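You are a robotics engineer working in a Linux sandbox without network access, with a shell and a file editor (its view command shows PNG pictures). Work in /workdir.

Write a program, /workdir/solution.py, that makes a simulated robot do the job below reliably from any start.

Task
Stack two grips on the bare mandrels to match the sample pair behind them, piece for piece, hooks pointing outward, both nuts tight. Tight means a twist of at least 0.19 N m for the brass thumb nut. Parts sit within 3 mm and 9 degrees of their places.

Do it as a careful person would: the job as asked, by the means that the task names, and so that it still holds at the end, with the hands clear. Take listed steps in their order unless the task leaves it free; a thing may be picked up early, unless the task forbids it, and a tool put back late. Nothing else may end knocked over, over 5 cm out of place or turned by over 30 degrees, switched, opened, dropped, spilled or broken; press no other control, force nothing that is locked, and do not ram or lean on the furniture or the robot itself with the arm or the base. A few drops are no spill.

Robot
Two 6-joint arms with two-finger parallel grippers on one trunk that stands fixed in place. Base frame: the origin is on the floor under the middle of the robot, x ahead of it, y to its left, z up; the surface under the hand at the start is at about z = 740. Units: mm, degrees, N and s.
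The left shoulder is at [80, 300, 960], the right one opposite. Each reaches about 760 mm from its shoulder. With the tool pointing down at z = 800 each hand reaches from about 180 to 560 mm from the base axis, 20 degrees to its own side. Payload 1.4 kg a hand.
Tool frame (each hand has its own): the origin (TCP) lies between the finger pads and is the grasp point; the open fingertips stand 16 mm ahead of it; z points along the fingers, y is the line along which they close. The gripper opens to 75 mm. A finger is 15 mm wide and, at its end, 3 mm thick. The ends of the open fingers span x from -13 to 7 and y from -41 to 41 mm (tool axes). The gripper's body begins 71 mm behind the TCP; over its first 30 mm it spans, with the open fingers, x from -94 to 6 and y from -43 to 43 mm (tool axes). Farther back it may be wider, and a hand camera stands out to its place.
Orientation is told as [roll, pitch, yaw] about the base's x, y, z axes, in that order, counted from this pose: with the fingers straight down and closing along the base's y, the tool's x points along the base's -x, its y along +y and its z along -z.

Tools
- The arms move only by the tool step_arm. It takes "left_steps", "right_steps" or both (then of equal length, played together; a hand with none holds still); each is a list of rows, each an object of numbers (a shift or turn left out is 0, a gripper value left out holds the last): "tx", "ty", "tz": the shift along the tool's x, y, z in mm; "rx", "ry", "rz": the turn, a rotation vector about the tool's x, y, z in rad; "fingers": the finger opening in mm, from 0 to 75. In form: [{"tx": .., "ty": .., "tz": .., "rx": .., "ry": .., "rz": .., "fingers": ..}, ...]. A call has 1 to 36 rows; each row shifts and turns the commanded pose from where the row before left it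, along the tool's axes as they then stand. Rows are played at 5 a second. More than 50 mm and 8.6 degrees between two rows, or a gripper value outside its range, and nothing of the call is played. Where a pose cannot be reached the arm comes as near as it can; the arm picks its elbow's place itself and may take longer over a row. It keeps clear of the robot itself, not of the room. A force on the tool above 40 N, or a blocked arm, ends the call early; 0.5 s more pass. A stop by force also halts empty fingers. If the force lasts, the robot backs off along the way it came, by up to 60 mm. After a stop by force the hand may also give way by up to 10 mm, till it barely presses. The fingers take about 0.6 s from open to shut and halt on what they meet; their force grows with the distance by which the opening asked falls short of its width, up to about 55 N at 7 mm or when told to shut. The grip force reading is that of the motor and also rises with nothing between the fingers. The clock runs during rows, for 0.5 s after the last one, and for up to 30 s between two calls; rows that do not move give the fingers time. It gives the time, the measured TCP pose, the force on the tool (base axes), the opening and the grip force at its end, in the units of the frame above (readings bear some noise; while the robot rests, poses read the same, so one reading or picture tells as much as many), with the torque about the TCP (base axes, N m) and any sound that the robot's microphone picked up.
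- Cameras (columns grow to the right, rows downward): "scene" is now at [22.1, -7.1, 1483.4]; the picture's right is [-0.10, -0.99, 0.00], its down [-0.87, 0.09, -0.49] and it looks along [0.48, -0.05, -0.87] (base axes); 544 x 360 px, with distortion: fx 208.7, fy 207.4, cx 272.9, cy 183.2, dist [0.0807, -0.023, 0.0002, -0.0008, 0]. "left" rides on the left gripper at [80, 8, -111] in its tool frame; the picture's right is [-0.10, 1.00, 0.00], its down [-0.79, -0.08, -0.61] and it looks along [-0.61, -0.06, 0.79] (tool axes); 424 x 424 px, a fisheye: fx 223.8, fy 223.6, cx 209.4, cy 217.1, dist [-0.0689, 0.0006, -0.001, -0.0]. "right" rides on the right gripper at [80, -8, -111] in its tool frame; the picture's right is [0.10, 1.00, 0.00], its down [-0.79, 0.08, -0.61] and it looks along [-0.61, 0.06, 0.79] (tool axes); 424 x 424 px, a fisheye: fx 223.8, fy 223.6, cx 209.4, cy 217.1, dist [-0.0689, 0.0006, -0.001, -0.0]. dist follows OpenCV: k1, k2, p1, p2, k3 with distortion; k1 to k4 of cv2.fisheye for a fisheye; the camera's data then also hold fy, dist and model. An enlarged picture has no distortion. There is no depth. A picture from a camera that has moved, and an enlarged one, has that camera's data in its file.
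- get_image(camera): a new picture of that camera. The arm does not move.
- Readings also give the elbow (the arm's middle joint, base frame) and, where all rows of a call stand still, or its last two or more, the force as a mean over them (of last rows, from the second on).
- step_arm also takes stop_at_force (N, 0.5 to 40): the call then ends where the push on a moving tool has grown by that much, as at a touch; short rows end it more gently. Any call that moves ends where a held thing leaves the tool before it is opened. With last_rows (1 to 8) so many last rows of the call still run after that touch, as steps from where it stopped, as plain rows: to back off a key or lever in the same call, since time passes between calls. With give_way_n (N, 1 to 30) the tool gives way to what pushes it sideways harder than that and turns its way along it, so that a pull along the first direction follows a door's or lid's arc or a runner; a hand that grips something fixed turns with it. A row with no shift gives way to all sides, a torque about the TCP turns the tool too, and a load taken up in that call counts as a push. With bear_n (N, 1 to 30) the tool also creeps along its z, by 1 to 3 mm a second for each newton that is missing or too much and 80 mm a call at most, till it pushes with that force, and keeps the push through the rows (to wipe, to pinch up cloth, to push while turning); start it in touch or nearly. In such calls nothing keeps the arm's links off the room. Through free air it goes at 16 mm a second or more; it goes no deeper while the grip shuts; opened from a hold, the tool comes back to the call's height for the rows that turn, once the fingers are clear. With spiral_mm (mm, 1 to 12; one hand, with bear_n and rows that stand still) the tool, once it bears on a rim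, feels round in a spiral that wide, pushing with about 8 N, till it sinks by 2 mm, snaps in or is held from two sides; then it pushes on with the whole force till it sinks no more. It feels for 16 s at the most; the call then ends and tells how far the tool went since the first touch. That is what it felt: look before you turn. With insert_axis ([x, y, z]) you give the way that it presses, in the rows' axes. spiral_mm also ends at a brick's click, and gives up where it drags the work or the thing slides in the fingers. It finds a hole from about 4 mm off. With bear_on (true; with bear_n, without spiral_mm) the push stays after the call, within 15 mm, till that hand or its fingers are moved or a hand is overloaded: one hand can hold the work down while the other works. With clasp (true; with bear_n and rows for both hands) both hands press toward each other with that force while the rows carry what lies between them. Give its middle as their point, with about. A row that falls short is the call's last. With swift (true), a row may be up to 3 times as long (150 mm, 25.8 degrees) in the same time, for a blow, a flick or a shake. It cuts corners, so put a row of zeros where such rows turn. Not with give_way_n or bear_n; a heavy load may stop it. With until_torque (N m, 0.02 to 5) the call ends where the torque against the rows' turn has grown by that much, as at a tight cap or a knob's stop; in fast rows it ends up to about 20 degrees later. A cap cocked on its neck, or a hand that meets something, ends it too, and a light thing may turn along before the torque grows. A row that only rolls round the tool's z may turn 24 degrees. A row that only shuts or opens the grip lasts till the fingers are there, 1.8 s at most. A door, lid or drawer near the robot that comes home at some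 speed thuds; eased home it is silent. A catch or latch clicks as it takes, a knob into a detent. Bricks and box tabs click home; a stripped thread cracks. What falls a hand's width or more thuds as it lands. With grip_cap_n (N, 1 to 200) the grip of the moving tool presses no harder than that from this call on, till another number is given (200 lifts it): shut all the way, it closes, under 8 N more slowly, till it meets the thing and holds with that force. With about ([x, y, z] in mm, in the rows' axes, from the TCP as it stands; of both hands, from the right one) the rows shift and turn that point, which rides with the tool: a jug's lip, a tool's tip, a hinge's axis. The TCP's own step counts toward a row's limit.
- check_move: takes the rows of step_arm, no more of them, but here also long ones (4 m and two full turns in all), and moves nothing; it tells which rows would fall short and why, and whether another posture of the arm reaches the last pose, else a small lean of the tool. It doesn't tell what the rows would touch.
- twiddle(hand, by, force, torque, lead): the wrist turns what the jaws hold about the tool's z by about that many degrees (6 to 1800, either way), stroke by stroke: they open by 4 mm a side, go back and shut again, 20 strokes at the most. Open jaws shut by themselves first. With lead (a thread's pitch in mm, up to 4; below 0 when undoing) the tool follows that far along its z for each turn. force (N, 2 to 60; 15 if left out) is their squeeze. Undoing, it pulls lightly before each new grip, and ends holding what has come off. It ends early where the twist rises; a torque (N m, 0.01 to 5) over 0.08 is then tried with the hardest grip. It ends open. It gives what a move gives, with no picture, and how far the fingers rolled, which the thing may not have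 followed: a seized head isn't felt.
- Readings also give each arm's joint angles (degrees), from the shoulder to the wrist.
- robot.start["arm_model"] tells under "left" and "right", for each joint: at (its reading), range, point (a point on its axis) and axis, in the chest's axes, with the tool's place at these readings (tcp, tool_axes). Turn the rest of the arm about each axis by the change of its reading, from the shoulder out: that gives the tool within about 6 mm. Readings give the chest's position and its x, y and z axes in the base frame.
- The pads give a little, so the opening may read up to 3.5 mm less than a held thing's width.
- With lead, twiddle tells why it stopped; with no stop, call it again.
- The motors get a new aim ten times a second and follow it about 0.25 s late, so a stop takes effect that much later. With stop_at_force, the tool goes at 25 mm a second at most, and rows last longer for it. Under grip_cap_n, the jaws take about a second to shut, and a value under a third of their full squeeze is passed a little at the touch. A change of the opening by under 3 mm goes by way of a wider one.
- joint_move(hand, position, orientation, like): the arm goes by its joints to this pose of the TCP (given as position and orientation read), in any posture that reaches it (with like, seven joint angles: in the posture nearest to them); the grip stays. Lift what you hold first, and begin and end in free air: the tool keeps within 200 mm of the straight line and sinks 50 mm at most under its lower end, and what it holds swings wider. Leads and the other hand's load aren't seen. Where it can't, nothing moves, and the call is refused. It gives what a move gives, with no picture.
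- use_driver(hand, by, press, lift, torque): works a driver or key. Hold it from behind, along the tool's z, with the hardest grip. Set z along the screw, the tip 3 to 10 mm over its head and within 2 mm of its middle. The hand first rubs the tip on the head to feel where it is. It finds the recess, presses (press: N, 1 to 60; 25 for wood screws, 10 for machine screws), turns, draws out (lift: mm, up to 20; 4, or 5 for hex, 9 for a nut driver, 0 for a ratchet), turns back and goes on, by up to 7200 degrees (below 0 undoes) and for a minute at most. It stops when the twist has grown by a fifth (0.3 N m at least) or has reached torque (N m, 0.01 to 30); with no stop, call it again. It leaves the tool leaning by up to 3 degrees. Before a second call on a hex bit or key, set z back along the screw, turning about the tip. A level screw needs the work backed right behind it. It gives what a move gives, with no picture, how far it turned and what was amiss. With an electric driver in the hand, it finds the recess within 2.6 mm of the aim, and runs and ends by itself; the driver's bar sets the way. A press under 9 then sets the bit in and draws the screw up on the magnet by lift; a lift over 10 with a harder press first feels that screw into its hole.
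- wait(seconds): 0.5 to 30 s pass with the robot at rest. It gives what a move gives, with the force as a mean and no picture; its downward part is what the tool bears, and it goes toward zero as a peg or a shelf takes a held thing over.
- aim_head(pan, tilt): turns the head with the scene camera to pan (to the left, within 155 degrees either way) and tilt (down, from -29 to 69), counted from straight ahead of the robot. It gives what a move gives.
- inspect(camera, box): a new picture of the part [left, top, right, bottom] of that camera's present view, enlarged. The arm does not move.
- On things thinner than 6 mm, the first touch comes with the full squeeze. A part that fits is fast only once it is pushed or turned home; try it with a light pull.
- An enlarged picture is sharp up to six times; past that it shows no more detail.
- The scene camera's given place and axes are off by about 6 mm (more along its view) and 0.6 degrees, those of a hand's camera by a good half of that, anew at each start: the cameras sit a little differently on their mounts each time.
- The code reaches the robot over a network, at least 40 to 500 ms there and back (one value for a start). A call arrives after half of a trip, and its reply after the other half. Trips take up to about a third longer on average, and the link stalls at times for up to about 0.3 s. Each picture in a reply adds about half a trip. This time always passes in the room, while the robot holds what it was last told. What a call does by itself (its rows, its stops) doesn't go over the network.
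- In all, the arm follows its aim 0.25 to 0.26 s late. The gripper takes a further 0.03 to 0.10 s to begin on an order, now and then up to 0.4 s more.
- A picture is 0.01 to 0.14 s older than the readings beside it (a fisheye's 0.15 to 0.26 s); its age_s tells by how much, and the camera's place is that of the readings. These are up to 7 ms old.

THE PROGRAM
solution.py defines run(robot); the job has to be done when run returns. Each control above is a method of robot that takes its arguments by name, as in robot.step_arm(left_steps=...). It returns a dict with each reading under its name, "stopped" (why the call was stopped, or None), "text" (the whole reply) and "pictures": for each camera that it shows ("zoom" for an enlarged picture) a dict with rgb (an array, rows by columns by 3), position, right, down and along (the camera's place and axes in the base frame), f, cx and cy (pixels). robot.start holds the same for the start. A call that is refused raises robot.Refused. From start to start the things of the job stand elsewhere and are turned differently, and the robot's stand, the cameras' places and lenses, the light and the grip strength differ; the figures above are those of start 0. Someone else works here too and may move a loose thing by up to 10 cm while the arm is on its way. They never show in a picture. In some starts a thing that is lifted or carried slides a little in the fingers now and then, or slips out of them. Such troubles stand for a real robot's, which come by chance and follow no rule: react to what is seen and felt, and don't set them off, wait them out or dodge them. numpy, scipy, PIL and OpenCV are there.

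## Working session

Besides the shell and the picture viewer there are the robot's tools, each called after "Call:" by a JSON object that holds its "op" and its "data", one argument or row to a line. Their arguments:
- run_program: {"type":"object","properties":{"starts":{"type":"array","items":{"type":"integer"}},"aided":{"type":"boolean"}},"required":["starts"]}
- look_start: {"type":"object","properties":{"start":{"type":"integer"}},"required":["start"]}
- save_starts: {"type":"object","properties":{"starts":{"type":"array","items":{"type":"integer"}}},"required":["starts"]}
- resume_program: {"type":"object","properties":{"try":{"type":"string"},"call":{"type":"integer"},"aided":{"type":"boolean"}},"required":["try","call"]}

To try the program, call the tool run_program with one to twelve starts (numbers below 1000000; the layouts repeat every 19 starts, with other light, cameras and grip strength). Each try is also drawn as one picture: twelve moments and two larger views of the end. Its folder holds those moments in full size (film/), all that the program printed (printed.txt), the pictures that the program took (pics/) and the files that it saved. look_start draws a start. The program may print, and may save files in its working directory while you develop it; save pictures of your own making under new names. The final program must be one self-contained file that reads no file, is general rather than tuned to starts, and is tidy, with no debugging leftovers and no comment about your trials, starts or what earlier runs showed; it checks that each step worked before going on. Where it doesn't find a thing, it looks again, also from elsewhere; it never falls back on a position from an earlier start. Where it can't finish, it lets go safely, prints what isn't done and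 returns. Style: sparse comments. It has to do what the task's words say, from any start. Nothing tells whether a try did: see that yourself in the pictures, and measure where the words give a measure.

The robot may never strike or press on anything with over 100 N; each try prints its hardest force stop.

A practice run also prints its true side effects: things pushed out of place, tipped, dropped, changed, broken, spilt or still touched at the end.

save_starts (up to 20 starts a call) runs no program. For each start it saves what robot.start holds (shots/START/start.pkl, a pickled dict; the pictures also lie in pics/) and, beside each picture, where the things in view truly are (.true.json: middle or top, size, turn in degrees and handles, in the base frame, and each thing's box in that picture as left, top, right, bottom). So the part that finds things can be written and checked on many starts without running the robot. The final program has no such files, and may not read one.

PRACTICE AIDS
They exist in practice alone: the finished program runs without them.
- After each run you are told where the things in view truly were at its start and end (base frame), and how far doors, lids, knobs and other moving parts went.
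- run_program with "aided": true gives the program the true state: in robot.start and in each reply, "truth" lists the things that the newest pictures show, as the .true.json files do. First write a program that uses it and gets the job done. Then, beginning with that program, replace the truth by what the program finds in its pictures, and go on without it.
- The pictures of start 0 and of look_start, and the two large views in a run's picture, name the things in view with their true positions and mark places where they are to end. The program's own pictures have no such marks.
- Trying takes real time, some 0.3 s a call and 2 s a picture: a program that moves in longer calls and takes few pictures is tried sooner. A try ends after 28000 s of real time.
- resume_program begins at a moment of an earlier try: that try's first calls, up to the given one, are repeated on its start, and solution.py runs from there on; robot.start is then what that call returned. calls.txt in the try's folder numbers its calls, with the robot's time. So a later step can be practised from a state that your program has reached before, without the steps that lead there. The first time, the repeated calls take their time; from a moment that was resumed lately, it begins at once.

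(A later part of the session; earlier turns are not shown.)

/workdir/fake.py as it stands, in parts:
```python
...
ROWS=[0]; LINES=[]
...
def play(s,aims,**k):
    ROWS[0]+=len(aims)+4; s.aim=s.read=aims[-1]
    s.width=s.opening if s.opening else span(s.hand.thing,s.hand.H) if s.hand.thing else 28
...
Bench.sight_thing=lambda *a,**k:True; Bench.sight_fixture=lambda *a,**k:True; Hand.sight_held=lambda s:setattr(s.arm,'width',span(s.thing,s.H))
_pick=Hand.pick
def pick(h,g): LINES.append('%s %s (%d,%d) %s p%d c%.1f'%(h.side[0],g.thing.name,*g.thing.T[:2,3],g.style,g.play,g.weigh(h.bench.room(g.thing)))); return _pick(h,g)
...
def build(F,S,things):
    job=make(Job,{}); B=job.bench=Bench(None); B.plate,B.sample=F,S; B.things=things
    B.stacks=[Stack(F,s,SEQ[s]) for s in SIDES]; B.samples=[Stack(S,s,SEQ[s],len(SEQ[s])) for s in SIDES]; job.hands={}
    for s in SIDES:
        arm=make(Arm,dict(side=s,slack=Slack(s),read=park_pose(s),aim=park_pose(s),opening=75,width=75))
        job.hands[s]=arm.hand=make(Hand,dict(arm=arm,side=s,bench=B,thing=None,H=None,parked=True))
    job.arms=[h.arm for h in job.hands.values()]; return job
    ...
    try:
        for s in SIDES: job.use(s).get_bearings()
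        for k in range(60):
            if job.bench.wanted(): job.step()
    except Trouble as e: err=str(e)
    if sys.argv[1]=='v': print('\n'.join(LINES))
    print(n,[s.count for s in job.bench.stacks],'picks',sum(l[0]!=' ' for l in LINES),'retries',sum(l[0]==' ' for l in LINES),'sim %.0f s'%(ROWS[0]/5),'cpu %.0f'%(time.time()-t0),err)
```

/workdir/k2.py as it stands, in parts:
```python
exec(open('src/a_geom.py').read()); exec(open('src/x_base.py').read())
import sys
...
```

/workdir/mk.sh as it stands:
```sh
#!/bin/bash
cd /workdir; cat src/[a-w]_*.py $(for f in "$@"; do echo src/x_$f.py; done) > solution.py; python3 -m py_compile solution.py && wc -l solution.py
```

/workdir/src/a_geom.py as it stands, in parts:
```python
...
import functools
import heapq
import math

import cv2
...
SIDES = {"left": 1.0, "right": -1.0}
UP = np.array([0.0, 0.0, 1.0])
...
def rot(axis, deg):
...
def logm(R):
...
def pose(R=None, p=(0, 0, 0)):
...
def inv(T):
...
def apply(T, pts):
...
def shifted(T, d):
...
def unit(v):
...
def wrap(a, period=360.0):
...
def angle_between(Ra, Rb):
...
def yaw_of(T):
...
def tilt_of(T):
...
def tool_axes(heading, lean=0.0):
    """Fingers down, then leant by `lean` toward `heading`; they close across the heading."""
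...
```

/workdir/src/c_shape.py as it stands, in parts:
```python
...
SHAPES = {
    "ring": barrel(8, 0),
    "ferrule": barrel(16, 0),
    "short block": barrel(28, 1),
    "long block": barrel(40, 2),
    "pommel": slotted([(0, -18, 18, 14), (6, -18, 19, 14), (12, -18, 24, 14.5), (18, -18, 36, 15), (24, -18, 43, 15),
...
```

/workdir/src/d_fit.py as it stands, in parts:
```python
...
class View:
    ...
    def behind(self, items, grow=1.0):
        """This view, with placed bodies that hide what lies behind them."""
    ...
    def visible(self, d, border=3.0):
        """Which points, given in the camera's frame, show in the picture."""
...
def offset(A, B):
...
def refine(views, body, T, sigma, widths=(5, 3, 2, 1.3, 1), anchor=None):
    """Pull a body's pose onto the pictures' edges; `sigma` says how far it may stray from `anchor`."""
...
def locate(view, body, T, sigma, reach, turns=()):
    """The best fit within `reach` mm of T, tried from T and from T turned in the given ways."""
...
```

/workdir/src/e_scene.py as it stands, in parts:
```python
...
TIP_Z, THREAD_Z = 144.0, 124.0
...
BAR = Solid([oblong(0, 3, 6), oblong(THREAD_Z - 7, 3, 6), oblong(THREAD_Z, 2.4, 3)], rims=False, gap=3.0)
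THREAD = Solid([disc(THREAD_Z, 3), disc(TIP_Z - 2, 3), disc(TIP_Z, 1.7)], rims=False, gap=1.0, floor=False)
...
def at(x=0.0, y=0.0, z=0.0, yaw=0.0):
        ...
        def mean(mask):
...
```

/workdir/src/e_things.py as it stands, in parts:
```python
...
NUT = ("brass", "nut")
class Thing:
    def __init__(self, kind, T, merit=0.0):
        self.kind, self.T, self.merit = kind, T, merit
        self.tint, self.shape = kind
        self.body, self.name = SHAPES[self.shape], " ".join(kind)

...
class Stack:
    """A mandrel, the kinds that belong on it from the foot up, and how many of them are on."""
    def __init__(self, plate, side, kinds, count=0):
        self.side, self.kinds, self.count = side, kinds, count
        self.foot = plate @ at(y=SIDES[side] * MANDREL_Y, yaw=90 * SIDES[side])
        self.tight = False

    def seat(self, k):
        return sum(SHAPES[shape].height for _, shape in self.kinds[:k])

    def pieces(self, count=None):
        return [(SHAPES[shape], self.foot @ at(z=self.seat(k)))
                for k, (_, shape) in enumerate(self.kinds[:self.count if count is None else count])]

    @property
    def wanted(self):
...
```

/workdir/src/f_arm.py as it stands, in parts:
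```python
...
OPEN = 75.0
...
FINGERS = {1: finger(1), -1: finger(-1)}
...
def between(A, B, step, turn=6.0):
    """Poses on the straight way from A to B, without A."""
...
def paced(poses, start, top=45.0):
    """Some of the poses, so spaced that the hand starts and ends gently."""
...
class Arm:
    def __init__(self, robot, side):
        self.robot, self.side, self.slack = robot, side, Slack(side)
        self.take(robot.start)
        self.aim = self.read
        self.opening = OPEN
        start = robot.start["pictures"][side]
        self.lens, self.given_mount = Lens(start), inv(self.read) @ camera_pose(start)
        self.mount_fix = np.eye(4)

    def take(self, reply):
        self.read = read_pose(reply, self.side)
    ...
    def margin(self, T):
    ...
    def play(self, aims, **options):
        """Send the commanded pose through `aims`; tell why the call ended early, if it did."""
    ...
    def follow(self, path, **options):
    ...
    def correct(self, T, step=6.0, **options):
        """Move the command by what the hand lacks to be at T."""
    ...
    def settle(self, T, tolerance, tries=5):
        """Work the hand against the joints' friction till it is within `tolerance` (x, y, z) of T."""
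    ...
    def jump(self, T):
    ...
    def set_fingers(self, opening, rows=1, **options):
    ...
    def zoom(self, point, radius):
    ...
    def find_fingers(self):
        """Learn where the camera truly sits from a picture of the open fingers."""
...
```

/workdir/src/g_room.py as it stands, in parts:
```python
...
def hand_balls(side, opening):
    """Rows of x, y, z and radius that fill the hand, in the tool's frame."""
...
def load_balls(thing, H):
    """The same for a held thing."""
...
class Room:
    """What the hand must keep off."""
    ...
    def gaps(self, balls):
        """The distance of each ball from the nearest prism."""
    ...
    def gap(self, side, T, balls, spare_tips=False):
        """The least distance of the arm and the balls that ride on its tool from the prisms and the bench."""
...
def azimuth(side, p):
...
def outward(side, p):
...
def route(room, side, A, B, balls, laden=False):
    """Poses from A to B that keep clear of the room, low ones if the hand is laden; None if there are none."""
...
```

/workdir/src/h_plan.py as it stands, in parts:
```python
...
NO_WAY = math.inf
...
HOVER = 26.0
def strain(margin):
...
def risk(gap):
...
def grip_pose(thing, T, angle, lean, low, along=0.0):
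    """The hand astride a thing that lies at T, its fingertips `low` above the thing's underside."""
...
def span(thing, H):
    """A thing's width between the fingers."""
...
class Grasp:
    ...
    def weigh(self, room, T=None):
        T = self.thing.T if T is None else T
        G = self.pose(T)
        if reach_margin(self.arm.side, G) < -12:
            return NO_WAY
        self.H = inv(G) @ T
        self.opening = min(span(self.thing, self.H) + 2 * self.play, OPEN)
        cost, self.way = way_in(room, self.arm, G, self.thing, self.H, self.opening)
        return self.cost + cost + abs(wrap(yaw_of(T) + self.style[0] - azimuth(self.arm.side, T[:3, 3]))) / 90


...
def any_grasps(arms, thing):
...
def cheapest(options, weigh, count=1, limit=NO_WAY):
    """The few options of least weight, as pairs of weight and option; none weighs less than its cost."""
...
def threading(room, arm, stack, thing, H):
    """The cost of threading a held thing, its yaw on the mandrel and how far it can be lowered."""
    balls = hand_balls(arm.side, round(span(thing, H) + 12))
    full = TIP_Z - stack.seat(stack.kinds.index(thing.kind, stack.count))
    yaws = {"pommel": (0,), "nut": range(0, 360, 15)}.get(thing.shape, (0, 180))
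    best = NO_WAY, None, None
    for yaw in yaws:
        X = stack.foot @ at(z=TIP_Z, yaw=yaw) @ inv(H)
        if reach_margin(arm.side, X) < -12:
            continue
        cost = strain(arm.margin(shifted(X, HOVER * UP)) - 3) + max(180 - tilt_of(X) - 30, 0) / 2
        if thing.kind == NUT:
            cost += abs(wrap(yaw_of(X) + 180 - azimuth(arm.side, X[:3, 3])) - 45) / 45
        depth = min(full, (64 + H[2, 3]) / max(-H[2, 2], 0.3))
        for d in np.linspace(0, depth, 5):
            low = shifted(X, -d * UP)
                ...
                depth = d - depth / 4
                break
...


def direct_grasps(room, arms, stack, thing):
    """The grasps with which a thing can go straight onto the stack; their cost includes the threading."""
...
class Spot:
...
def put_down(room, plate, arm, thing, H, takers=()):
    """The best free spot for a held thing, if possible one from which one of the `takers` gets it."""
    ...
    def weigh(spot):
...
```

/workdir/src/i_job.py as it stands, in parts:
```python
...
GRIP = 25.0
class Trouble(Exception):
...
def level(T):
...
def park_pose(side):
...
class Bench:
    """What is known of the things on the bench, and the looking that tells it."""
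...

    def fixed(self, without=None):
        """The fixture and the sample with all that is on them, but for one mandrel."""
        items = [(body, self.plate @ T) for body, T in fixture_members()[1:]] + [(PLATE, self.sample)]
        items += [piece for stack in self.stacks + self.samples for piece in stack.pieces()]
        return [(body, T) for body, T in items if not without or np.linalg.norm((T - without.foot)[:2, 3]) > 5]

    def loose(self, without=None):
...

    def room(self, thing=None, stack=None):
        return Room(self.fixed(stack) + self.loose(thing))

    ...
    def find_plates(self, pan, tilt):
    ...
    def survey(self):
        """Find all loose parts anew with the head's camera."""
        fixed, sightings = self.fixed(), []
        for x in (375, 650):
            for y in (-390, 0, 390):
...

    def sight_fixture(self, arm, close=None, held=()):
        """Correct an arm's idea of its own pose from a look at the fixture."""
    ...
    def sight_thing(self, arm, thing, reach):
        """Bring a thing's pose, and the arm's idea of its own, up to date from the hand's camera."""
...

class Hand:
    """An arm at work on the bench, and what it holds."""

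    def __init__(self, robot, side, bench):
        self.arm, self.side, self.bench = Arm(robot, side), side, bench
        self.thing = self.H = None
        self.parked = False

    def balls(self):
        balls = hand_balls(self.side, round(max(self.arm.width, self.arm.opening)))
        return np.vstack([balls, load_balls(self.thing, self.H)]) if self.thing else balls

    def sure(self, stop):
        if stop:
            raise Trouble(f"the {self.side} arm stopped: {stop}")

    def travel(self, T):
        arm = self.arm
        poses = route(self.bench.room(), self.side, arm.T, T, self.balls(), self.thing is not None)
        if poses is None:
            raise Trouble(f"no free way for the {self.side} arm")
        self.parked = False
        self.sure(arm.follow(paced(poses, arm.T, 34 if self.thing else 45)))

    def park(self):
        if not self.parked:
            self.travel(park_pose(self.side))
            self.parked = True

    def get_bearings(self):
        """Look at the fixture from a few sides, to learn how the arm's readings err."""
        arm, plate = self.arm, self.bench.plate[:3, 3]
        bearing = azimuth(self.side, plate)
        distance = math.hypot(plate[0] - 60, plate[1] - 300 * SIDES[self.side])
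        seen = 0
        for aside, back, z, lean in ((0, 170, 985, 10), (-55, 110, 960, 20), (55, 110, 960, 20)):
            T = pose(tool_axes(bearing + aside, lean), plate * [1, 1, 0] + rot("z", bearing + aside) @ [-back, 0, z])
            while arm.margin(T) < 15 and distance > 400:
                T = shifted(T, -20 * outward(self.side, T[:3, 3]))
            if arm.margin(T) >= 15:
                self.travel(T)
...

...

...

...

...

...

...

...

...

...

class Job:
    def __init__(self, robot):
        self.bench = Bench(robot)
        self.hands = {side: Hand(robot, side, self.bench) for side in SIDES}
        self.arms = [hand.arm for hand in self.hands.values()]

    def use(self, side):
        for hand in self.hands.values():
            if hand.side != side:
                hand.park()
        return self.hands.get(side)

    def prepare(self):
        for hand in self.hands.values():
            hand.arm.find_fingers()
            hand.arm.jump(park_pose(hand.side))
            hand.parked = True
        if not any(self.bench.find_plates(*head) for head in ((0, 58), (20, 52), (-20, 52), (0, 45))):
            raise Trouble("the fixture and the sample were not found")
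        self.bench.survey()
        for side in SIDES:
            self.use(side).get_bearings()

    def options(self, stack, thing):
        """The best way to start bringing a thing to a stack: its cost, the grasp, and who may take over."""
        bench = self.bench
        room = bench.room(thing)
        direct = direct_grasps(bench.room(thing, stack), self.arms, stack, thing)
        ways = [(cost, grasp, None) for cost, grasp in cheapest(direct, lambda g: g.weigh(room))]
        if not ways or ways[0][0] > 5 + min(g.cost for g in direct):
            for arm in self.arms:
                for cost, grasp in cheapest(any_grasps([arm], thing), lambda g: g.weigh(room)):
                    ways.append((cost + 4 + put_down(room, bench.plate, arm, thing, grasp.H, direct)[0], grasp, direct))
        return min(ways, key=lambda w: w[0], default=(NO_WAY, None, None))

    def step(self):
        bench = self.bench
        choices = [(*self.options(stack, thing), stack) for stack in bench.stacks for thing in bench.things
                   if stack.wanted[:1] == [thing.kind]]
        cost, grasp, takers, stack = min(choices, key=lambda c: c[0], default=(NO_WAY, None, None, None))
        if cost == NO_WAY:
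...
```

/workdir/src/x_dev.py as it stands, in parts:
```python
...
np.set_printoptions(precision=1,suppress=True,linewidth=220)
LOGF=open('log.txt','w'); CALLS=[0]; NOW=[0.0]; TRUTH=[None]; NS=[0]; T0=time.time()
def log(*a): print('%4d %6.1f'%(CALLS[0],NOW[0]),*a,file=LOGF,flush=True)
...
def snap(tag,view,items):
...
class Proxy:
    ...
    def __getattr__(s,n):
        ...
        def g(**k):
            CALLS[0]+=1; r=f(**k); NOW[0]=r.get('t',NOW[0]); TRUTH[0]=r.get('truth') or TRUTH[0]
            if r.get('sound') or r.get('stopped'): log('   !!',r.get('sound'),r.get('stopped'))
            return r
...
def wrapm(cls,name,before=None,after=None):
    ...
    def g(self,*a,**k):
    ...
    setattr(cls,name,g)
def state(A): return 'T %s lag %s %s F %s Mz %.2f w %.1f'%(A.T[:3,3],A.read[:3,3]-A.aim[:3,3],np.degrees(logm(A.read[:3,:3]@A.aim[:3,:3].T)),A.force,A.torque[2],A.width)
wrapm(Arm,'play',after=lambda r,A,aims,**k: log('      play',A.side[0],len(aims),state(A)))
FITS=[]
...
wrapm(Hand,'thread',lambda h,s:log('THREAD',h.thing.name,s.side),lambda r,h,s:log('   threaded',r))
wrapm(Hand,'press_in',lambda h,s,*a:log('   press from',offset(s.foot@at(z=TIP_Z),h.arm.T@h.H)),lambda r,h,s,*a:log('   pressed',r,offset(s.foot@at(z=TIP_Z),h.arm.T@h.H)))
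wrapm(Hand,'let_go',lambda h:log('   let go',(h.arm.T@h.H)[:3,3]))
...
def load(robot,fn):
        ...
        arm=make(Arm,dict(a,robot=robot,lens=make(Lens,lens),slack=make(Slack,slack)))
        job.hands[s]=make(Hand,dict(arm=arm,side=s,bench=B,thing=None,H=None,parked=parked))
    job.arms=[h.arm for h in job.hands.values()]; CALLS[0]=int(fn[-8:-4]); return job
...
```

```bash
cd /workdir && python3 - <<'EOF'
def sub(fn,a,b,n=1):
    s=open(fn).read(); assert s.count(a)>=1,(fn,a); open(fn,'w').write(s.replace(a,b) if n==0 else s.replace(a,b,n))
sub('src/e_things.py','''        self.tight = False

    def seat(self, k):
        return sum(SHAPES[shape].height for _, shape in self.kinds[:k])

    def pieces(self, count=None):
        return [(SHAPES[shape], self.foot @ at(z=self.seat(k)))
                for k, (_, shape) in enumerate(self.kinds[:self.count if count is None else count])]
''','''        self.nut_gap, self.tight = 0.0, False

    def seat(self, k):
        return sum(SHAPES[shape].height for _, shape in self.kinds[:k])

    def piece(self, k):
        return SHAPES[self.kinds[k][1]], self.foot @ at(z=self.seat(k) + self.nut_gap * (self.kinds[k] == NUT))

    def pieces(self, finished=False):
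        return [self.piece(k) for k in range(len(self.kinds) if finished else self.count)]
''')
sub('src/h_plan.py','''        self.H = inv(G) @ T
''','''        self.H = inv(G) @ T
''')
sub('src/h_plan.py','''        return self.cost + cost + abs(''','''        cost += 6 * sum(np.linalg.norm((X - G)[:3, 3]) < 30 and angle_between(X[:3, :3], G[:3, :3]) < 12
                        for X in self.arm.failures)
        return self.cost + cost + abs(''')
sub('src/f_arm.py','''        self.mount_fix = np.eye(4)
''','''        self.mount_fix = np.eye(4)
        self.failures = []
''')
open('src/h_plan.py','a').write('''

def drag_way(room, arms, thing):
    """The best way to draw a thing to where it can be grasped: arm, first and last pose, and offset to come by."""
    top = apply(thing.T, thing.body.points)
    top = top[top[:, 2] > top[:, 2].max() - 3].mean(0)
    tips = np.vstack([body.V[-2:].reshape(-1, 3) for body in FINGERS.values()])
    load = np.c_[apply(thing.T, thing.body.points[::3]), np.zeros(len(thing.body.points[::3]))]
    snug = min(room.gaps(load).min() - 1, 5)
    postures = []
    for arm in arms:
        for aside, lean, roll in itertools.product((0, -20, 20, -50, 50), (0, 20, 40, 50, 55, 59, 63), range(-90, 91, 30)):
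            R = tool_axes(azimuth(arm.side, top) + aside, lean) @ rot("z", roll)
            low = tips @ R.T
            G = pose(R, top - low[low[:, 2] < low[:, 2].min() + 1].mean(0))
            back = 30 * unit(UP - outward(arm.side, top))
            cost = min(arm.margin(G), arm.margin(shifted(G, back)))
            cost = strain(cost) + lean / 30 + abs(roll) / 90 + abs(aside) / 50
            if cost < NO_WAY:
                postures.append((cost + risk(room.gap(arm.side, G, hand_balls(arm.side, 0)) - 3), arm, G, back))
    postures = sorted((p for p in postures if p[0] < NO_WAY), key=lambda p: p[0])[:12]
    best = NO_WAY, None
    for turn in range(0, 360, 30) if postures else ():
        d = rot("z", turn) @ [70.0, 0, 0]
        steps = [d * t for t in (0.25, 0.5, 0.75, 1)]
        if min(room.gaps(load + [*s, 0]).min() for s in steps) < snug:
            continue
        for cost, arm, G, back in postures:
            cost += strain(arm.margin(shifted(G, d))) + 2 * d @ outward(arm.side, top) / 70
            cost += risk(min(room.gap(arm.side, shifted(G, s), hand_balls(arm.side, 0)) for s in steps) - 3)
            if cost < best[0]:
                there = Thing(thing.kind, shifted(thing.T, d))
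                cost += (cheapest(any_grasps(arms, there), lambda g: g.weigh(room), limit=15) or [(30,)])[0][0]
                best = min(best, (cost, (arm, G, shifted(G, d), back)), key=lambda b: b[0])
                break
    return best[1]


def nut_grip(stack, heading, lean):
    T = stack.piece(-1)[1]
    return grip_pose(Thing(NUT, T), T, heading - yaw_of(T), lean, 4.5)


def nut_stroke(room, arms, stack):
    """The arm, its lean, and the first and last heading of the best stroke for turning a nut down."""
    best = -NO_WAY, None
    for arm in arms:
        for lean in (15, 20, 25, 30, 35):
            first = None
            for heading in range(120, -121, -5):
                G = nut_grip(stack, heading, lean)
                if arm.margin(G) > 11 and room.gap(arm.side, G, hand_balls(arm.side, 44)) > 12:
                    first = heading if first is None else min(first, heading + 150)
                    if first - heading >= 45:
                        best = max(best, (first - heading - 1.5 * lean, (arm, lean, first, heading)), key=lambda b: b[0])
                else:
                    first = None
    return best[1]
''')
sub('src/h_plan.py','''    full = TIP_Z - stack.seat(stack.kinds.index(thing.kind, stack.count))
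''','''    full = TIP_Z - stack.seat(stack.kinds.index(thing.kind, stack.count))
''')
sub('src/a_geom.py','import heapq\n','import heapq\nimport itertools\n')
s=open('src/i_job.py').read()
i=s.index('class Hand:')
b=s[:i].rstrip()+'\n'
b=b.replace('''    def fixed(self, without=None):
        """The fixture and the sample with all that is on them, but for one mandrel."""''','''    def fixed(self, without=None, finished=False):
        """The fixture and the sample with all that is or will be on them, but for one mandrel."""''')
b=b.replace('for piece in stack.pieces()]\n        return','for piece in stack.pieces(finished)]\n        return')
b=b.replace('''    def room(self, thing=None, stack=None):
        return Room(self.fixed(stack) + self.loose(thing))''','''    def room(self, thing=None, stack=None, finished=False):
        return Room(self.fixed(stack, finished) + self.loose(thing))''')
b=b.replace('''        """Find all loose parts anew with the head's camera."""
        fixed, sightings = self.fixed(), []
''','''        """Find the loose parts anew with the head's camera, but for those that the stacks hide."""
        fixed, eye = self.fixed(), inv(self.scene.C)
        hidden = [t for t in self.things if self.scene.behind(fixed, 4).visible(apply(eye @ t.T, t.body.points)).mean() < 0.8]
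        sightings = [[Thing(t.kind, t.T, 100)] for t in hidden]
''')
b+='''
    def sight_piece(self, arm, stack, k):
        """How far above its place a piece is seen on its mandrel; None if it is not seen there."""
        body, T = stack.piece(k)
        lower = copy.copy(stack)
        lower.count = k
        others = self.fixed(stack) + self.loose() + lower.pieces() + [(BAR, stack.foot), (THREAD, stack.foot)]
        view = arm.zoom(apply(T, body.points.mean(0)), 45).behind(others, 1.5)
        fits = [refine([view], body, T @ at(z=z), (1, 1, 2, 0.3, 0.3, 3), (3, 2, 1.3, 1)) for z in (-3, 0, 3)]
        fit = max(fits, key=lambda f: f.score)
        return offset(T, fit.T)[2] if fit.score > 0.3 else None
'''
open('src/i_bench.py','w').write(b)
import os; os.remove('src/i_job.py')
open('src/j_hand.py','w').write('''

class Hand:
    """An arm at work on the bench, and what it holds."""

    def __init__(self, robot, side, bench):
        self.arm, self.side, self.bench = Arm(robot, side), side, bench
        self.thing = self.H = None
        self.way_out, self.parked = [], False

    def balls(self):
        balls = hand_balls(self.side, round(max(self.arm.width, self.arm.opening)))
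        return np.vstack([balls, load_balls(self.thing, self.H)]) if self.thing else balls

    def sure(self, stop):
        if stop:
            raise Trouble(f"the {self.side} arm stopped: {stop}")

    def leave(self):
        """Back out of a tight place the way that was noted on going in."""
        path = [self.arm.T]
        for T, step in zip(self.way_out[::-1], (7, 14)):
            path += between(path[-1], T, step)
        self.sure(self.arm.follow(path[1:]))
        self.way_out = []

    def travel(self, T):
        arm = self.arm
        self.leave()
        if arm.lag > 12:
            arm.jump(arm.T)
        poses = route(self.bench.room(), self.side, arm.T, T, self.balls(), self.thing is not None)
        if poses is None:
            raise Trouble(f"no free way for the {self.side} arm")
        self.parked = False
        self.sure(arm.follow(paced(poses, arm.T, 34 if self.thing else 45)))
        self.sure("it fell short" if arm.lag > 16 else None)

    def park(self):
        if not self.parked:
            self.travel(park_pose(self.side))
            self.parked = True

    def get_bearings(self):
        """Look at the fixture from a few sides, to learn how the arm's readings err."""
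        arm, plate = self.arm, self.bench.plate[:3, 3]
        bearing = azimuth(self.side, plate)
        distance = math.hypot(plate[0] - 60, plate[1] - 300 * SIDES[self.side])
        seen = 0
        for aside, back, z, lean in ((0, 170, 985, 10), (-55, 110, 960, 20), (55, 110, 960, 20)):
            T = pose(tool_axes(bearing + aside, lean), plate * [1, 1, 0] + rot("z", bearing + aside) @ [-back, 0, z])
            while arm.margin(T) < 15 and distance > 400:
                T = shifted(T, -20 * outward(self.side, T[:3, 3]))
            if arm.margin(T) >= 15:
                self.travel(T)
                seen += self.bench.sight_fixture(arm)
        return seen > 0

    def holds(self):
        return self.thing is not None and self.arm.width > 6

    def sight_held(self):
        """See how the held thing sits in the fingers; give back the picture."""
        arm, body = self.arm, self.thing.body
        if abs(arm.width + 1.5 - span(self.thing, self.H)) > 6:
            raise Trouble(f"the {self.thing.name} is not between the fingers as it should be")
        T = arm.T @ self.H
        view = arm.zoom(apply(T, body.points.mean(0) * [1, 1, 0.3]), 48 if self.thing.shape == "pommel" else 42)
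        spin = 0.1 if self.thing.kind == NUT else 4
        fit = refine([view], body, T, (2, 2, 2, 1.5, 1.5, spin))
        turns = [a * self.H[1, :3] for a in (-24, -12, 12, 24)]
        slid = locate(view, body, T, (5, 5, 5, 10, 10, 3 * spin), 10, turns)
        if slid.score > 1.12 * fit.score:
            fit = slid
        if fit.score < 0.3:
            raise Trouble(f"the {self.thing.name} is not seen in the fingers")
        self.H = inv(arm.T) @ fit.T
        return view

    def find(self, thing, reach):
        if not self.bench.sight_thing(self.arm, thing, reach):
            self.bench.things.remove(thing)
            raise Trouble(f"the {thing.name} is not where it was")

    def pick(self, grasp):
        """Lift a thing; give back False if it lies so that the grasp has to be chosen anew."""
        arm, bench, thing = self.arm, self.bench, grasp.thing
        arm.opening = grasp.opening
        arm.failures.append(grasp.pose())
        self.travel(shifted(grasp.pose(), grasp.way[1]))
        before = thing.T
        self.find(thing, 20)
        away = np.linalg.norm((thing.T - before)[:2, 3])
        if grasp.weigh(bench.room(thing)) == NO_WAY or away > 22:
            return False
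        near, far = grasp.way
        self.sure(arm.correct(shifted(grasp.pose(), far)) if away > 4 else None)
        self.way_out = [shifted(grasp.pose(), far)]
        self.sure(arm.correct(shifted(grasp.pose(), near), 12))
        self.find(thing, 6)
        G = grasp.pose()
        self.sure(arm.settle(shifted(G, near), (1.5, 1.5, 4), 2))
        self.way_out = [shifted(G, far), shifted(G, 1.6 * near)]
        self.sure(arm.correct(G, 4) or arm.settle(G, (1.5, 1.5, 1.5), 3))
        if arm.T[2, 3] - G[2, 3] > 4:
            raise Trouble(f"something is under the fingers at the {thing.name}")
        self.sure(arm.set_fingers(0, grip_cap_n=GRIP))
        self.thing, self.H = thing, inv(arm.T) @ thing.T
        self.H[1, 3] += span(thing, self.H) / 2 - apply(self.H, thing.body.points)[:, 1].max()
        bench.things.remove(thing)
        self.leave()
        self.sight_held()
        arm.failures.pop()
        return True

    def let_go(self):
        thing, self.thing = self.thing, None
        self.arm.set_fingers(min(self.arm.width + 18, OPEN), 2)
        return thing

    def put(self, takers=()):
        """Set the held thing down on a free spot, if possible where one of the `takers` gets it."""
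        arm, bench = self.arm, self.bench
        _, spot = put_down(bench.room(finished=True), bench.plate, arm, self.thing, self.H, takers)
        if spot is None:
            raise Trouble(f"no room to put the {self.thing.name} down")
        near, far = spot.way
        self.travel(shifted(spot.T @ inv(self.H), far))
        self.sight_held()
        G = spot.T @ inv(self.H)
        self.way_out = [shifted(G, far), shifted(G, near)]
        self.sure(arm.correct(shifted(G, near), 12) or arm.correct(shifted(G, -4 * UP), 3))
        self.thing.T = level(arm.T @ self.H)
        bench.things.append(self.let_go())
        self.leave()

    def drag(self, thing, first, last, back):
        """Draw a thing along the bench with the shut fingers' tips on its top."""
        arm, before = self.arm, thing.T
        arm.opening = 0.0
        self.travel(shifted(first, back))
        self.find(thing, 20)
        first, last = (shifted(T, (thing.T - before)[:3, 3]) for T in (first, last))
        self.way_out = [shifted(first, back)]
        self.sure(arm.correct(shifted(first, 8 * UP)) or arm.settle(shifted(first, 8 * UP), (2, 2, 4), 2))
        self.sure(arm.play(between(arm.aim, shifted(arm.aim, -18 * UP), 3)))
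        self.way_out = [shifted(last, back), shifted(last, 16 * UP)]
        self.sure(arm.play(between(arm.aim, shifted(arm.aim, (last - first)[:3, 3]), 5)))
        thing.T = shifted(thing.T, (last - first)[:3, 3])
        self.leave()

    def depth(self, stack):
        """How far the held thing's underside is below the mandrel's tip."""
        return TIP_Z - (inv(stack.foot) @ self.arm.T @ self.H)[2, 3]

    def over(self, stack, yaw, height, aside=(0, 0)):
        return stack.foot @ at(*aside, TIP_Z + height, yaw) @ inv(self.H)

    def line_up(self, stack, yaw, aside):
        """Bring the held thing's hole over the mandrel's tip, always sinking, so that no joint turns back."""
        arm, bench = self.arm, self.bench
        for height in (19, 13, 8, 4.5, 1.5):
            if height < -self.depth(stack) - 1:
                self.sure(arm.correct(self.over(stack, yaw, height, aside)))
            if height in (19, 8):
                view = self.sight_held()
                if not bench.sight_fixture(arm, view, [(self.thing.body, arm.T @ self.H)]):
                    raise Trouble("the fixture is not seen from the hand")

    def sink(self, stack, aim, enough, wiggles=(), step=4.0):
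        """Aim the held thing at a depth, wiggling it where it is held up; tell whether it got deep enough."""
        arm = self.arm
        down = shifted(arm.aim, (self.depth(stack) - aim + arm.read[2, 3] - arm.aim[2, 3]) * UP)
        self.sure(arm.play(between(arm.aim, down, step)))
        for x, y, yaw in wiggles:
            if self.depth(stack) > enough:
                break
            axis = pose(stack.foot[:3, :3], (arm.T @ self.H)[:3, 3])
            self.sure(arm.play(between(arm.aim, axis @ at(x, y, 0, yaw) @ inv(axis) @ down, 1.5, 2)))
        return self.depth(stack) > enough

    def lower_onto(self, stack, yaw, depth, aside):
        self.line_up(stack, yaw, aside)
        if self.thing.kind == NUT:
            return self.sink(stack, 22, 6, [(2.5 * x, 2.5 * y, 0) for x, y in ((1, 0), (0, 1), (-1, 0), (0, -1))])
        wiggles = [(0, 0, 4), (0, 0, -4), (3, 0, 7), (-3, 0, -7), (-5, 0, 0), (5, 0, 0)]
        enough = min(depth - 4, 31)
        if not (self.sink(stack, 14, 5) and self.sink(stack, enough + 11, enough, wiggles)):
            return False
        return depth < 45 or self.sink(stack, depth + 2, enough, step=7.0)

    def thread(self, stack):
        """Thread the held thing onto the stack; tell whether that could be done from this grasp."""
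        arm, bench = self.arm, self.bench
        cost, yaw, depth = threading(bench.room(None, stack), arm, stack, self.thing, self.H)
        if cost == NO_WAY:
            return False
        stack.nut_gap = 6.0
        hover = self.over(stack, yaw, HOVER)
        try:
            self.travel(hover)
            for aside in ((0, 0), (0, 0), (1, 1.2), (-1, -1.2), (-1, 1.2), (1, -1.2)):
                self.sight_held()
                cost, yaw, depth = threading(bench.room(None, stack), arm, stack, self.thing, self.H)
                if cost == NO_WAY or angle_between(self.over(stack, yaw, 0)[:3, :3], hover[:3, :3]) > 40:
                    return False
                self.way_out = [self.over(stack, yaw, HOVER)]
                if self.lower_onto(stack, yaw, depth, aside):
                    break
                self.leave()
            else:
                return False
        except Trouble:
            if self.holds():
                raise
        thing = self.let_go()
        self.way_out = [T for T in self.way_out for _ in range(2)]
        self.leave()
        if np.linalg.norm((arm.T - hover)[:3, 3]) > 25:
            self.travel(hover)
        if bench.sight_piece(arm, stack, stack.count) is None:
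            raise Trouble(f"the {thing.name} is not on its mandrel")
        stack.count += 1
        return True

    def turn_nut(self, stack, lean, first, last, step, **options):
        path = [nut_grip(stack, h, lean) for h in np.linspace(first, last, math.ceil(abs(last - first) / step) + 1)]
        return self.arm.follow(path[1:], **options)

    def take_nut(self, stack, lean, heading, grip):
        arm = self.arm
        self.sure(arm.settle(nut_grip(stack, heading, lean), (1, 1, 2), 3) or arm.set_fingers(0, grip_cap_n=grip))
        if abs(arm.width - 23.5) > 3:
            raise Trouble("the nut is not between the fingers")

    def screw(self, stack, lean, first, last):
        """Run the nut down stroke by stroke, and tighten it."""
        arm, bench = self.arm, self.bench
        arm.opening = 42.0
        self.travel(shifted(nut_grip(stack, first, lean), 30 * UP))
        bench.sight_fixture(arm)
        for count in range(45):
            self.way_out = [shifted(nut_grip(stack, first, lean), 30 * UP)]
            if count % 3 == 0:
                self.sure(arm.correct(nut_grip(stack, first, lean)) if count == 0 else None)
                rise = bench.sight_piece(arm, stack, stack.count - 1)
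            self.take_nut(stack, lean, first, 20)
            stop = self.turn_nut(stack, lean, first, last, 6, until_torque=0.25)
            heading = wrap(yaw_of(arm.T) + 180)
            stack.nut_gap = max(stack.nut_gap - (first - heading) / 360, 0)
            arm.set_fingers(42.0)
            self.sure(self.turn_nut(stack, lean, heading, first, 8))
            if stop and self.tighten(stack, lean, first):
                break
        stack.tight = True
        self.leave()

    def tighten(self, stack, lean, first):
        return True
''')
open('src/k_job.py','w').write('''

class Job:
    def __init__(self, robot):
        self.bench = Bench(robot)
        self.hands = {side: Hand(robot, side, self.bench) for side in SIDES}
        self.arms = [hand.arm for hand in self.hands.values()]

    def use(self, arm=None):
        """Park the hands, but for that of the given arm."""
        for hand in self.hands.values():
            if hand.arm is not arm:
                hand.park()
        return self.hands[arm.side] if arm else None

    def prepare(self):
        for hand in self.hands.values():
            hand.arm.find_fingers()
            hand.arm.jump(park_pose(hand.side))
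            hand.parked = True
        if not any(self.bench.find_plates(*head) for head in ((0, 58), (20, 52), (-20, 52), (0, 45))):
            raise Trouble("the fixture and the sample were not found")
        self.bench.survey()
        for arm in self.arms:
            self.use(arm).get_bearings()

    def takers(self, thing):
        """The grasps that bring a thing straight to the stack that needs its kind soonest."""
        stacks = [s for s in self.bench.stacks if thing.kind in s.wanted]
        stack = min(stacks, key=lambda s: s.wanted.index(thing.kind), default=None)
        return direct_grasps(self.bench.room(thing, stack), self.arms, stack, thing) if stack else []

    def restaging(self, thing, takers):
        """The cheapest grasp for moving a thing to a better spot, and its cost."""
        bench, ways = self.bench, [(NO_WAY, None)]
        room, later = bench.room(thing), bench.room(thing, finished=True)
        for arm in self.arms:
            for cost, grasp in cheapest(any_grasps([arm], thing), lambda g: g.weigh(room)):
                ways.append((cost + 4 + put_down(later, bench.plate, arm, thing, grasp.H, takers)[0], grasp))
        return min(ways, key=lambda w: w[0])

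    def restage(self, thing):
        takers = self.takers(thing)
        cost, grasp = self.restaging(thing, takers)
        if cost < NO_WAY and self.use(grasp.arm).pick(grasp):
            self.use(grasp.arm).put(takers)
        return cost < NO_WAY

    def options(self, stack, thing):
        """The best way to start bringing a thing to a stack: its cost, the grasp, and who is to take over."""
        room = self.bench.room(thing)
        direct = direct_grasps(self.bench.room(thing, stack), self.arms, stack, thing)
        cost, grasp = (cheapest(direct, lambda g: g.weigh(room)) or [(NO_WAY, None)])[0]
        if cost > 5 + min((g.cost for g in direct), default=0):
            return min((cost, grasp, None), (*self.restaging(thing, direct), direct), key=lambda w: w[0])
        return cost, grasp, None

    def grasp_cost(self, thing, room, limit=NO_WAY):
        return (cheapest(any_grasps(self.arms, thing), lambda g: g.weigh(room), limit=limit) or [(NO_WAY,)])[0][0]

    def clear_early(self):
        """Move a thing that the growing stacks would put out of reach; tell whether there was one."""
        bench = self.bench
        now, later = Room(bench.fixed()), Room(bench.fixed(finished=True))
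        for thing in bench.things:
            if thing.checked is not thing.T and np.linalg.norm((thing.T - bench.plate)[:2, 3]) < 260:
                cost = self.grasp_cost(thing, later, 16)
                if cost > 8 and cost > self.grasp_cost(thing, now, 16) + 5 and self.restage(thing):
                    return True
            thing.checked = thing.T
        return False

    def make_way(self, thing):
        """Move what hinders grasping a thing, or else draw the thing away; tell whether that was done."""
        bench = self.bench
        for other in sorted(bench.things, key=lambda t: np.linalg.norm(t.middle - thing.middle))[1:5]:
            room = Room(bench.fixed() + [(t.body, t.T) for t in bench.things if t not in (thing, other)])
            if self.grasp_cost(thing, room, 25) < NO_WAY and self.restage(other):
                return True
        way = drag_way(bench.room(thing), self.arms, thing)
        if way:
            self.use(way[0]).drag(thing, *way[1:])
        return way is not None

    def step(self):
        bench = self.bench
        for stack in bench.stacks:
            if not stack.wanted and not stack.tight:
                stroke = nut_stroke(bench.room(None, stack), self.arms, stack)
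                if stroke is None:
                    raise Trouble(f"the {stack.side} nut cannot be turned")
                return self.use(stroke[0]).screw(stack, *stroke[1:])
        if self.clear_early():
            return None
        pairs = [(stack, thing) for stack in bench.stacks for thing in bench.things if stack.wanted[:1] == [thing.kind]]
        if not pairs:
            raise Trouble("the next piece is not to be seen")
        cost, grasp, takers, stack = min(((*self.options(*pair), pair[0]) for pair in pairs), key=lambda c: c[0])
        if cost == NO_WAY:
            if not any(self.make_way(thing) for _, thing in pairs):
                raise Trouble("there is no way to get the next piece")
            return None
        hand = self.use(grasp.arm)
        if hand.pick(grasp) and (takers or not hand.thread(stack)):
            hand.put(takers or self.takers(hand.thing))
        return None

    def recover(self):
        """Empty the hands, take them out of the way and look at the bench again."""
        for hand in self.hands.values():
            if hand.holds():
                hand.put(self.takers(hand.thing))
            elif not hand.parked:
                hand.let_go()
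        self.use()
        self.bench.survey()

    def work(self):
        troubles, upset = 0, False
        while troubles < 25 and not all(stack.tight for stack in self.bench.stacks):
            try:
                if upset:
                    self.recover()
                    upset = False
                self.step()
            except Trouble as trouble:
                print(f"Trouble: {trouble}.")
                troubles, upset = troubles + 1, True
        self.use()
''')
sub('src/e_things.py','''        self.kind, self.T, self.merit = kind, T, merit
''','''        self.kind, self.T, self.merit, self.checked = kind, T, merit, None
''')
s=open('fake.py').read()
s=s.replace("opening=75,width=75))","opening=75,width=75,failures=[]))").replace("H=None,parked=True","H=None,parked=True,way_out=[]").replace("job.use(s).get_bearings()","job.use(job.hands[s].arm).get_bearings()")
s=s.replace("    ROWS[0]+=len(aims)+4;","    if not aims: return\n    ROWS[0]+=len(aims)+4;")
s=s.replace("if job.bench.wanted(): job.step()","if not all(s.tight for s in job.bench.stacks): job.step()")
s=s.replace("_pick=Hand.pick","""Bench.sight_piece=lambda *a:0
def screw(h,st,*a): LINES.append('   screw %s %s'%(h.side,a)); st.tight=True
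Hand.screw=screw
_drag=Hand.drag
def drag(h,t,a,b,k): LINES.append('DRAG %s %s %s %s tilt %d m %.0f'%(h.side,t.name,a[:3,3],b[:3,3],180-tilt_of(a),h.arm.margin(a))); _drag(h,t,a,b,k)
Hand.drag=drag
_pick=Hand.pick""").replace("sum(l[0]==' ' for l in LINES)","sum('retry' in l for l in LINES)")
open('fake.py','w').write(s)
EOF
export OMP_NUM_THREADS=1; (python3 fake.py v 23 > v/f23.txt 2>&1 &) ; python3 fake.py v 24 | tail -12; sleep 5; cat v/f23.txt
```

```text
l white ring (385,-4) (180, 30, 3.0, 0) p10 c3.2
r black ring (468,-193) (180, 20, 3.0, 0) p10 c1.6
l black ring (315,-4) (0, 30, 3.0, 0) p10 c3.5
l dark pommel (756,336) (90, 54, np.float64(18.0), 0) p10 c14.2
l dark pommel (350,-164) (180, 30, 7.0, 0) p10 c3.7
r brass ring (561,-157) (225, 20, 3.0, 0) p10 c4.4
l brass ring (350,-4) (180, 30, 3.0, 0) p10 c3.3
DRAG right brass nut [ 795.06 -347.43  760.43] [ 725.06 -347.43  760.43] tilt 63 m 11
r brass nut (738,-349) (0, 48, 3.5, 0) p10 c5.1
l brass nut (385,35) (255, 30, 3.5, 0) p10 c1.0
   screw left (25, 35, -95)
24 [9, 8] picks 28 retries 0 sim 981 s cpu 59 
l red ring (549,86) (345, 20, 3.0, 0) p10 c4.7
l steel ferrule (614,528) (180, 35, 4.5, 0) p10 c8.7
r red ring (350,64) (0, 35, 3.0, 0) p10 c6.5
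l pale short block (395,323) (180, 35, 7.0, 0) p10 c8.0
l brass ferrule (641,155) (345, 35, 4.5, 0) p10 c3.4
l brass ferrule (315,-135) (0, 30, 4.5, 0) p10 c3.5
l black ring (570,162) (0, 25, 3.0, 0) p10 c7.7
l white ring (485,294) (180, 30, 3.0, 0) p10 c3.3
r dark long block (549,-250) (180, 20, 10.0, 0) p10 c0.7
l dark long block (279,-15) (0, 30, 10.0, 0) p10 c2.7
l white ring (417,4) (0, 30, 3.0, 0) p10 c2.6
r black ring (631,-130) (270, 35, 3.0, 0) p10 c4.3
l black ring (350,24) (180, 30, 3.0, 0) p10 c2.1
l dark pommel (366,154) (180, 30, 7.0, 0) p10 c2.7
l brass ring (501,-83) (180, 30, 3.0, 0) p5 c6.5
r brass nut (540,-331) (0, 20, 3.5, 0) p10 c0.0
l brass nut (350,64) (255, 20, 3.5, 0) p10 c0.7
   screw left (15, 55, -95)
r black ring (598,-57) (210, 35, 3.0, 0) p10 c4.0
r black ring (315,104) (180, 35, 3.0, 0) p10 c5.4
l pale short block (436,214) (0, 35, 7.0, 0) p10 c8.4
r red ring (337,-326) (180, 35, 3.0, 0) p10 c6.8
l pale pommel (620,248) (0, 44, 7.0, 0) p10 c4.9
r pale pommel (315,24) (180, 35, 7.0, 0) p10 c5.4
r brass nut (701,-264) (0, 40, 3.5, 0) p10 c7.0
   screw left (35, 30, -100)
23 [9, 8] picks 24 retries 0 sim 859 s cpu 52 
```

```bash
cd /workdir && python3 - <<'EOF'
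def sub(fn,a,b,n=1):
    s=open(fn).read(); assert s.count(a)>=1,(fn,a); open(fn,'w').write(s.replace(a,b) if n==0 else s.replace(a,b,n))
sub('src/x_dev.py',"wrapm(Hand,'press_in',lambda h,s,*a:log('   press from',offset(s.foot@at(z=TIP_Z),h.arm.T@h.H)),lambda r,h,s,*a:log('   pressed',r,offset(s.foot@at(z=TIP_Z),h.arm.T@h.H)))",
"""wrapm(Hand,'sink',lambda h,s,*a,**k:log('   sink from',offset(s.foot@at(z=TIP_Z),h.arm.T@h.H)),lambda r,h,s,*a,**k:log('   sunk',r,offset(s.foot@at(z=TIP_Z),h.arm.T@h.H)))
def a_piece(r,B,arm,s,k):
    f=max(FITS[-3:],key=lambda f:f.score); log('   piece',s.kinds[k],r and round(r,1),'%.2f'%f.score,'len %d'%f.length,offset(s.piece(k)[1],f.T),snap('piece',f.views[0],[(f.body,f.T)]))
wrapm(Bench,'sight_piece',after=a_piece)
wrapm(Hand,'screw',lambda h,s,*a:log('SCREW',h.side,s.side,a))
wrapm(Hand,'drag',lambda h,t,*a:log('DRAG',h.side,t.name,a[0][:3,3],a[1][:3,3]))
wrapm(Trouble,'__init__',lambda e,m:log('TROUBLE',m))""")
sub('src/x_dev.py',"F %s Mz %.2f w %.1f'%(A.T[:3,3],A.read[:3,3]-A.aim[:3,3],np.degrees(logm(A.read[:3,:3]@A.aim[:3,:3].T)),A.force,A.torque[2],A.width)","F %s Mz %.2f w %.1f'%(A.T[:3,3],A.read[:3,3]-A.aim[:3,3],np.degrees(logm(A.read[:3,:3]@A.aim[:3,:3].T)),A.force,A.torque[2],A.width)")
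sub('src/x_dev.py',"after=lambda r,A,aims,**k: log('      play',A.side[0],len(aims),state(A)))","after=lambda r,A,aims,**k: aims and log('      play',A.side[0],len(aims),state(A)))")
sub('src/x_dev.py',"H=None,parked=parked))","H=None,parked=parked,way_out=[]))")
sub('src/x_dev.py',"            if r.get('sound')","            LAST[0]=r\n            if r.get('sound')")
sub('src/x_dev.py',"LOGF=open","LAST=[None]; LOGF=open")
open('src/x_nut.py','w').write('''
Stack_seat=Stack.seat
def tighten(h,stack,lean,first):
    arm=h.arm; grip=200 if stack.side=='left' else 35
    mid=first-25
    h.turn_nut(stack,lean,first,mid,8); h.take_nut(stack,lean,mid,grip); out=[]
    y0=yaw_of(arm.read)
    for k in range(1,41):
        stop=arm.follow([nut_grip(stack,mid-k,lean)]); r=LAST[0]
        log('TQ',k,'turned %.1f'%wrap(y0-yaw_of(arm.read)),'M',arm.torque*100,'F',arm.force,'grip',r[h.side+'_gripper_force'],arm.width,r.get('sound'),stop)
        if k==1: log(r['text'])
        if stop or r.get('sound') or arm.torque[2]>(1.6 if grip>100 else .5): break
    arm.set_fingers(42.0,2); h.turn_nut(stack,lean,mid-k,first,8)
    return k<40 or stack.nut_gap<.5
Hand.tighten=tighten
def run(robot):
    robot=Proxy(robot); job=Job(robot); job.prepare()
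    for s in job.bench.stacks: s.kinds=[NUT]; s.seat=lambda k:128
    Job.clear_early=lambda j:False
    global save; save=lambda j:0
    job.work()
''')
EOF
./mk.sh dev nut
```

```text
1979 solution.py
```

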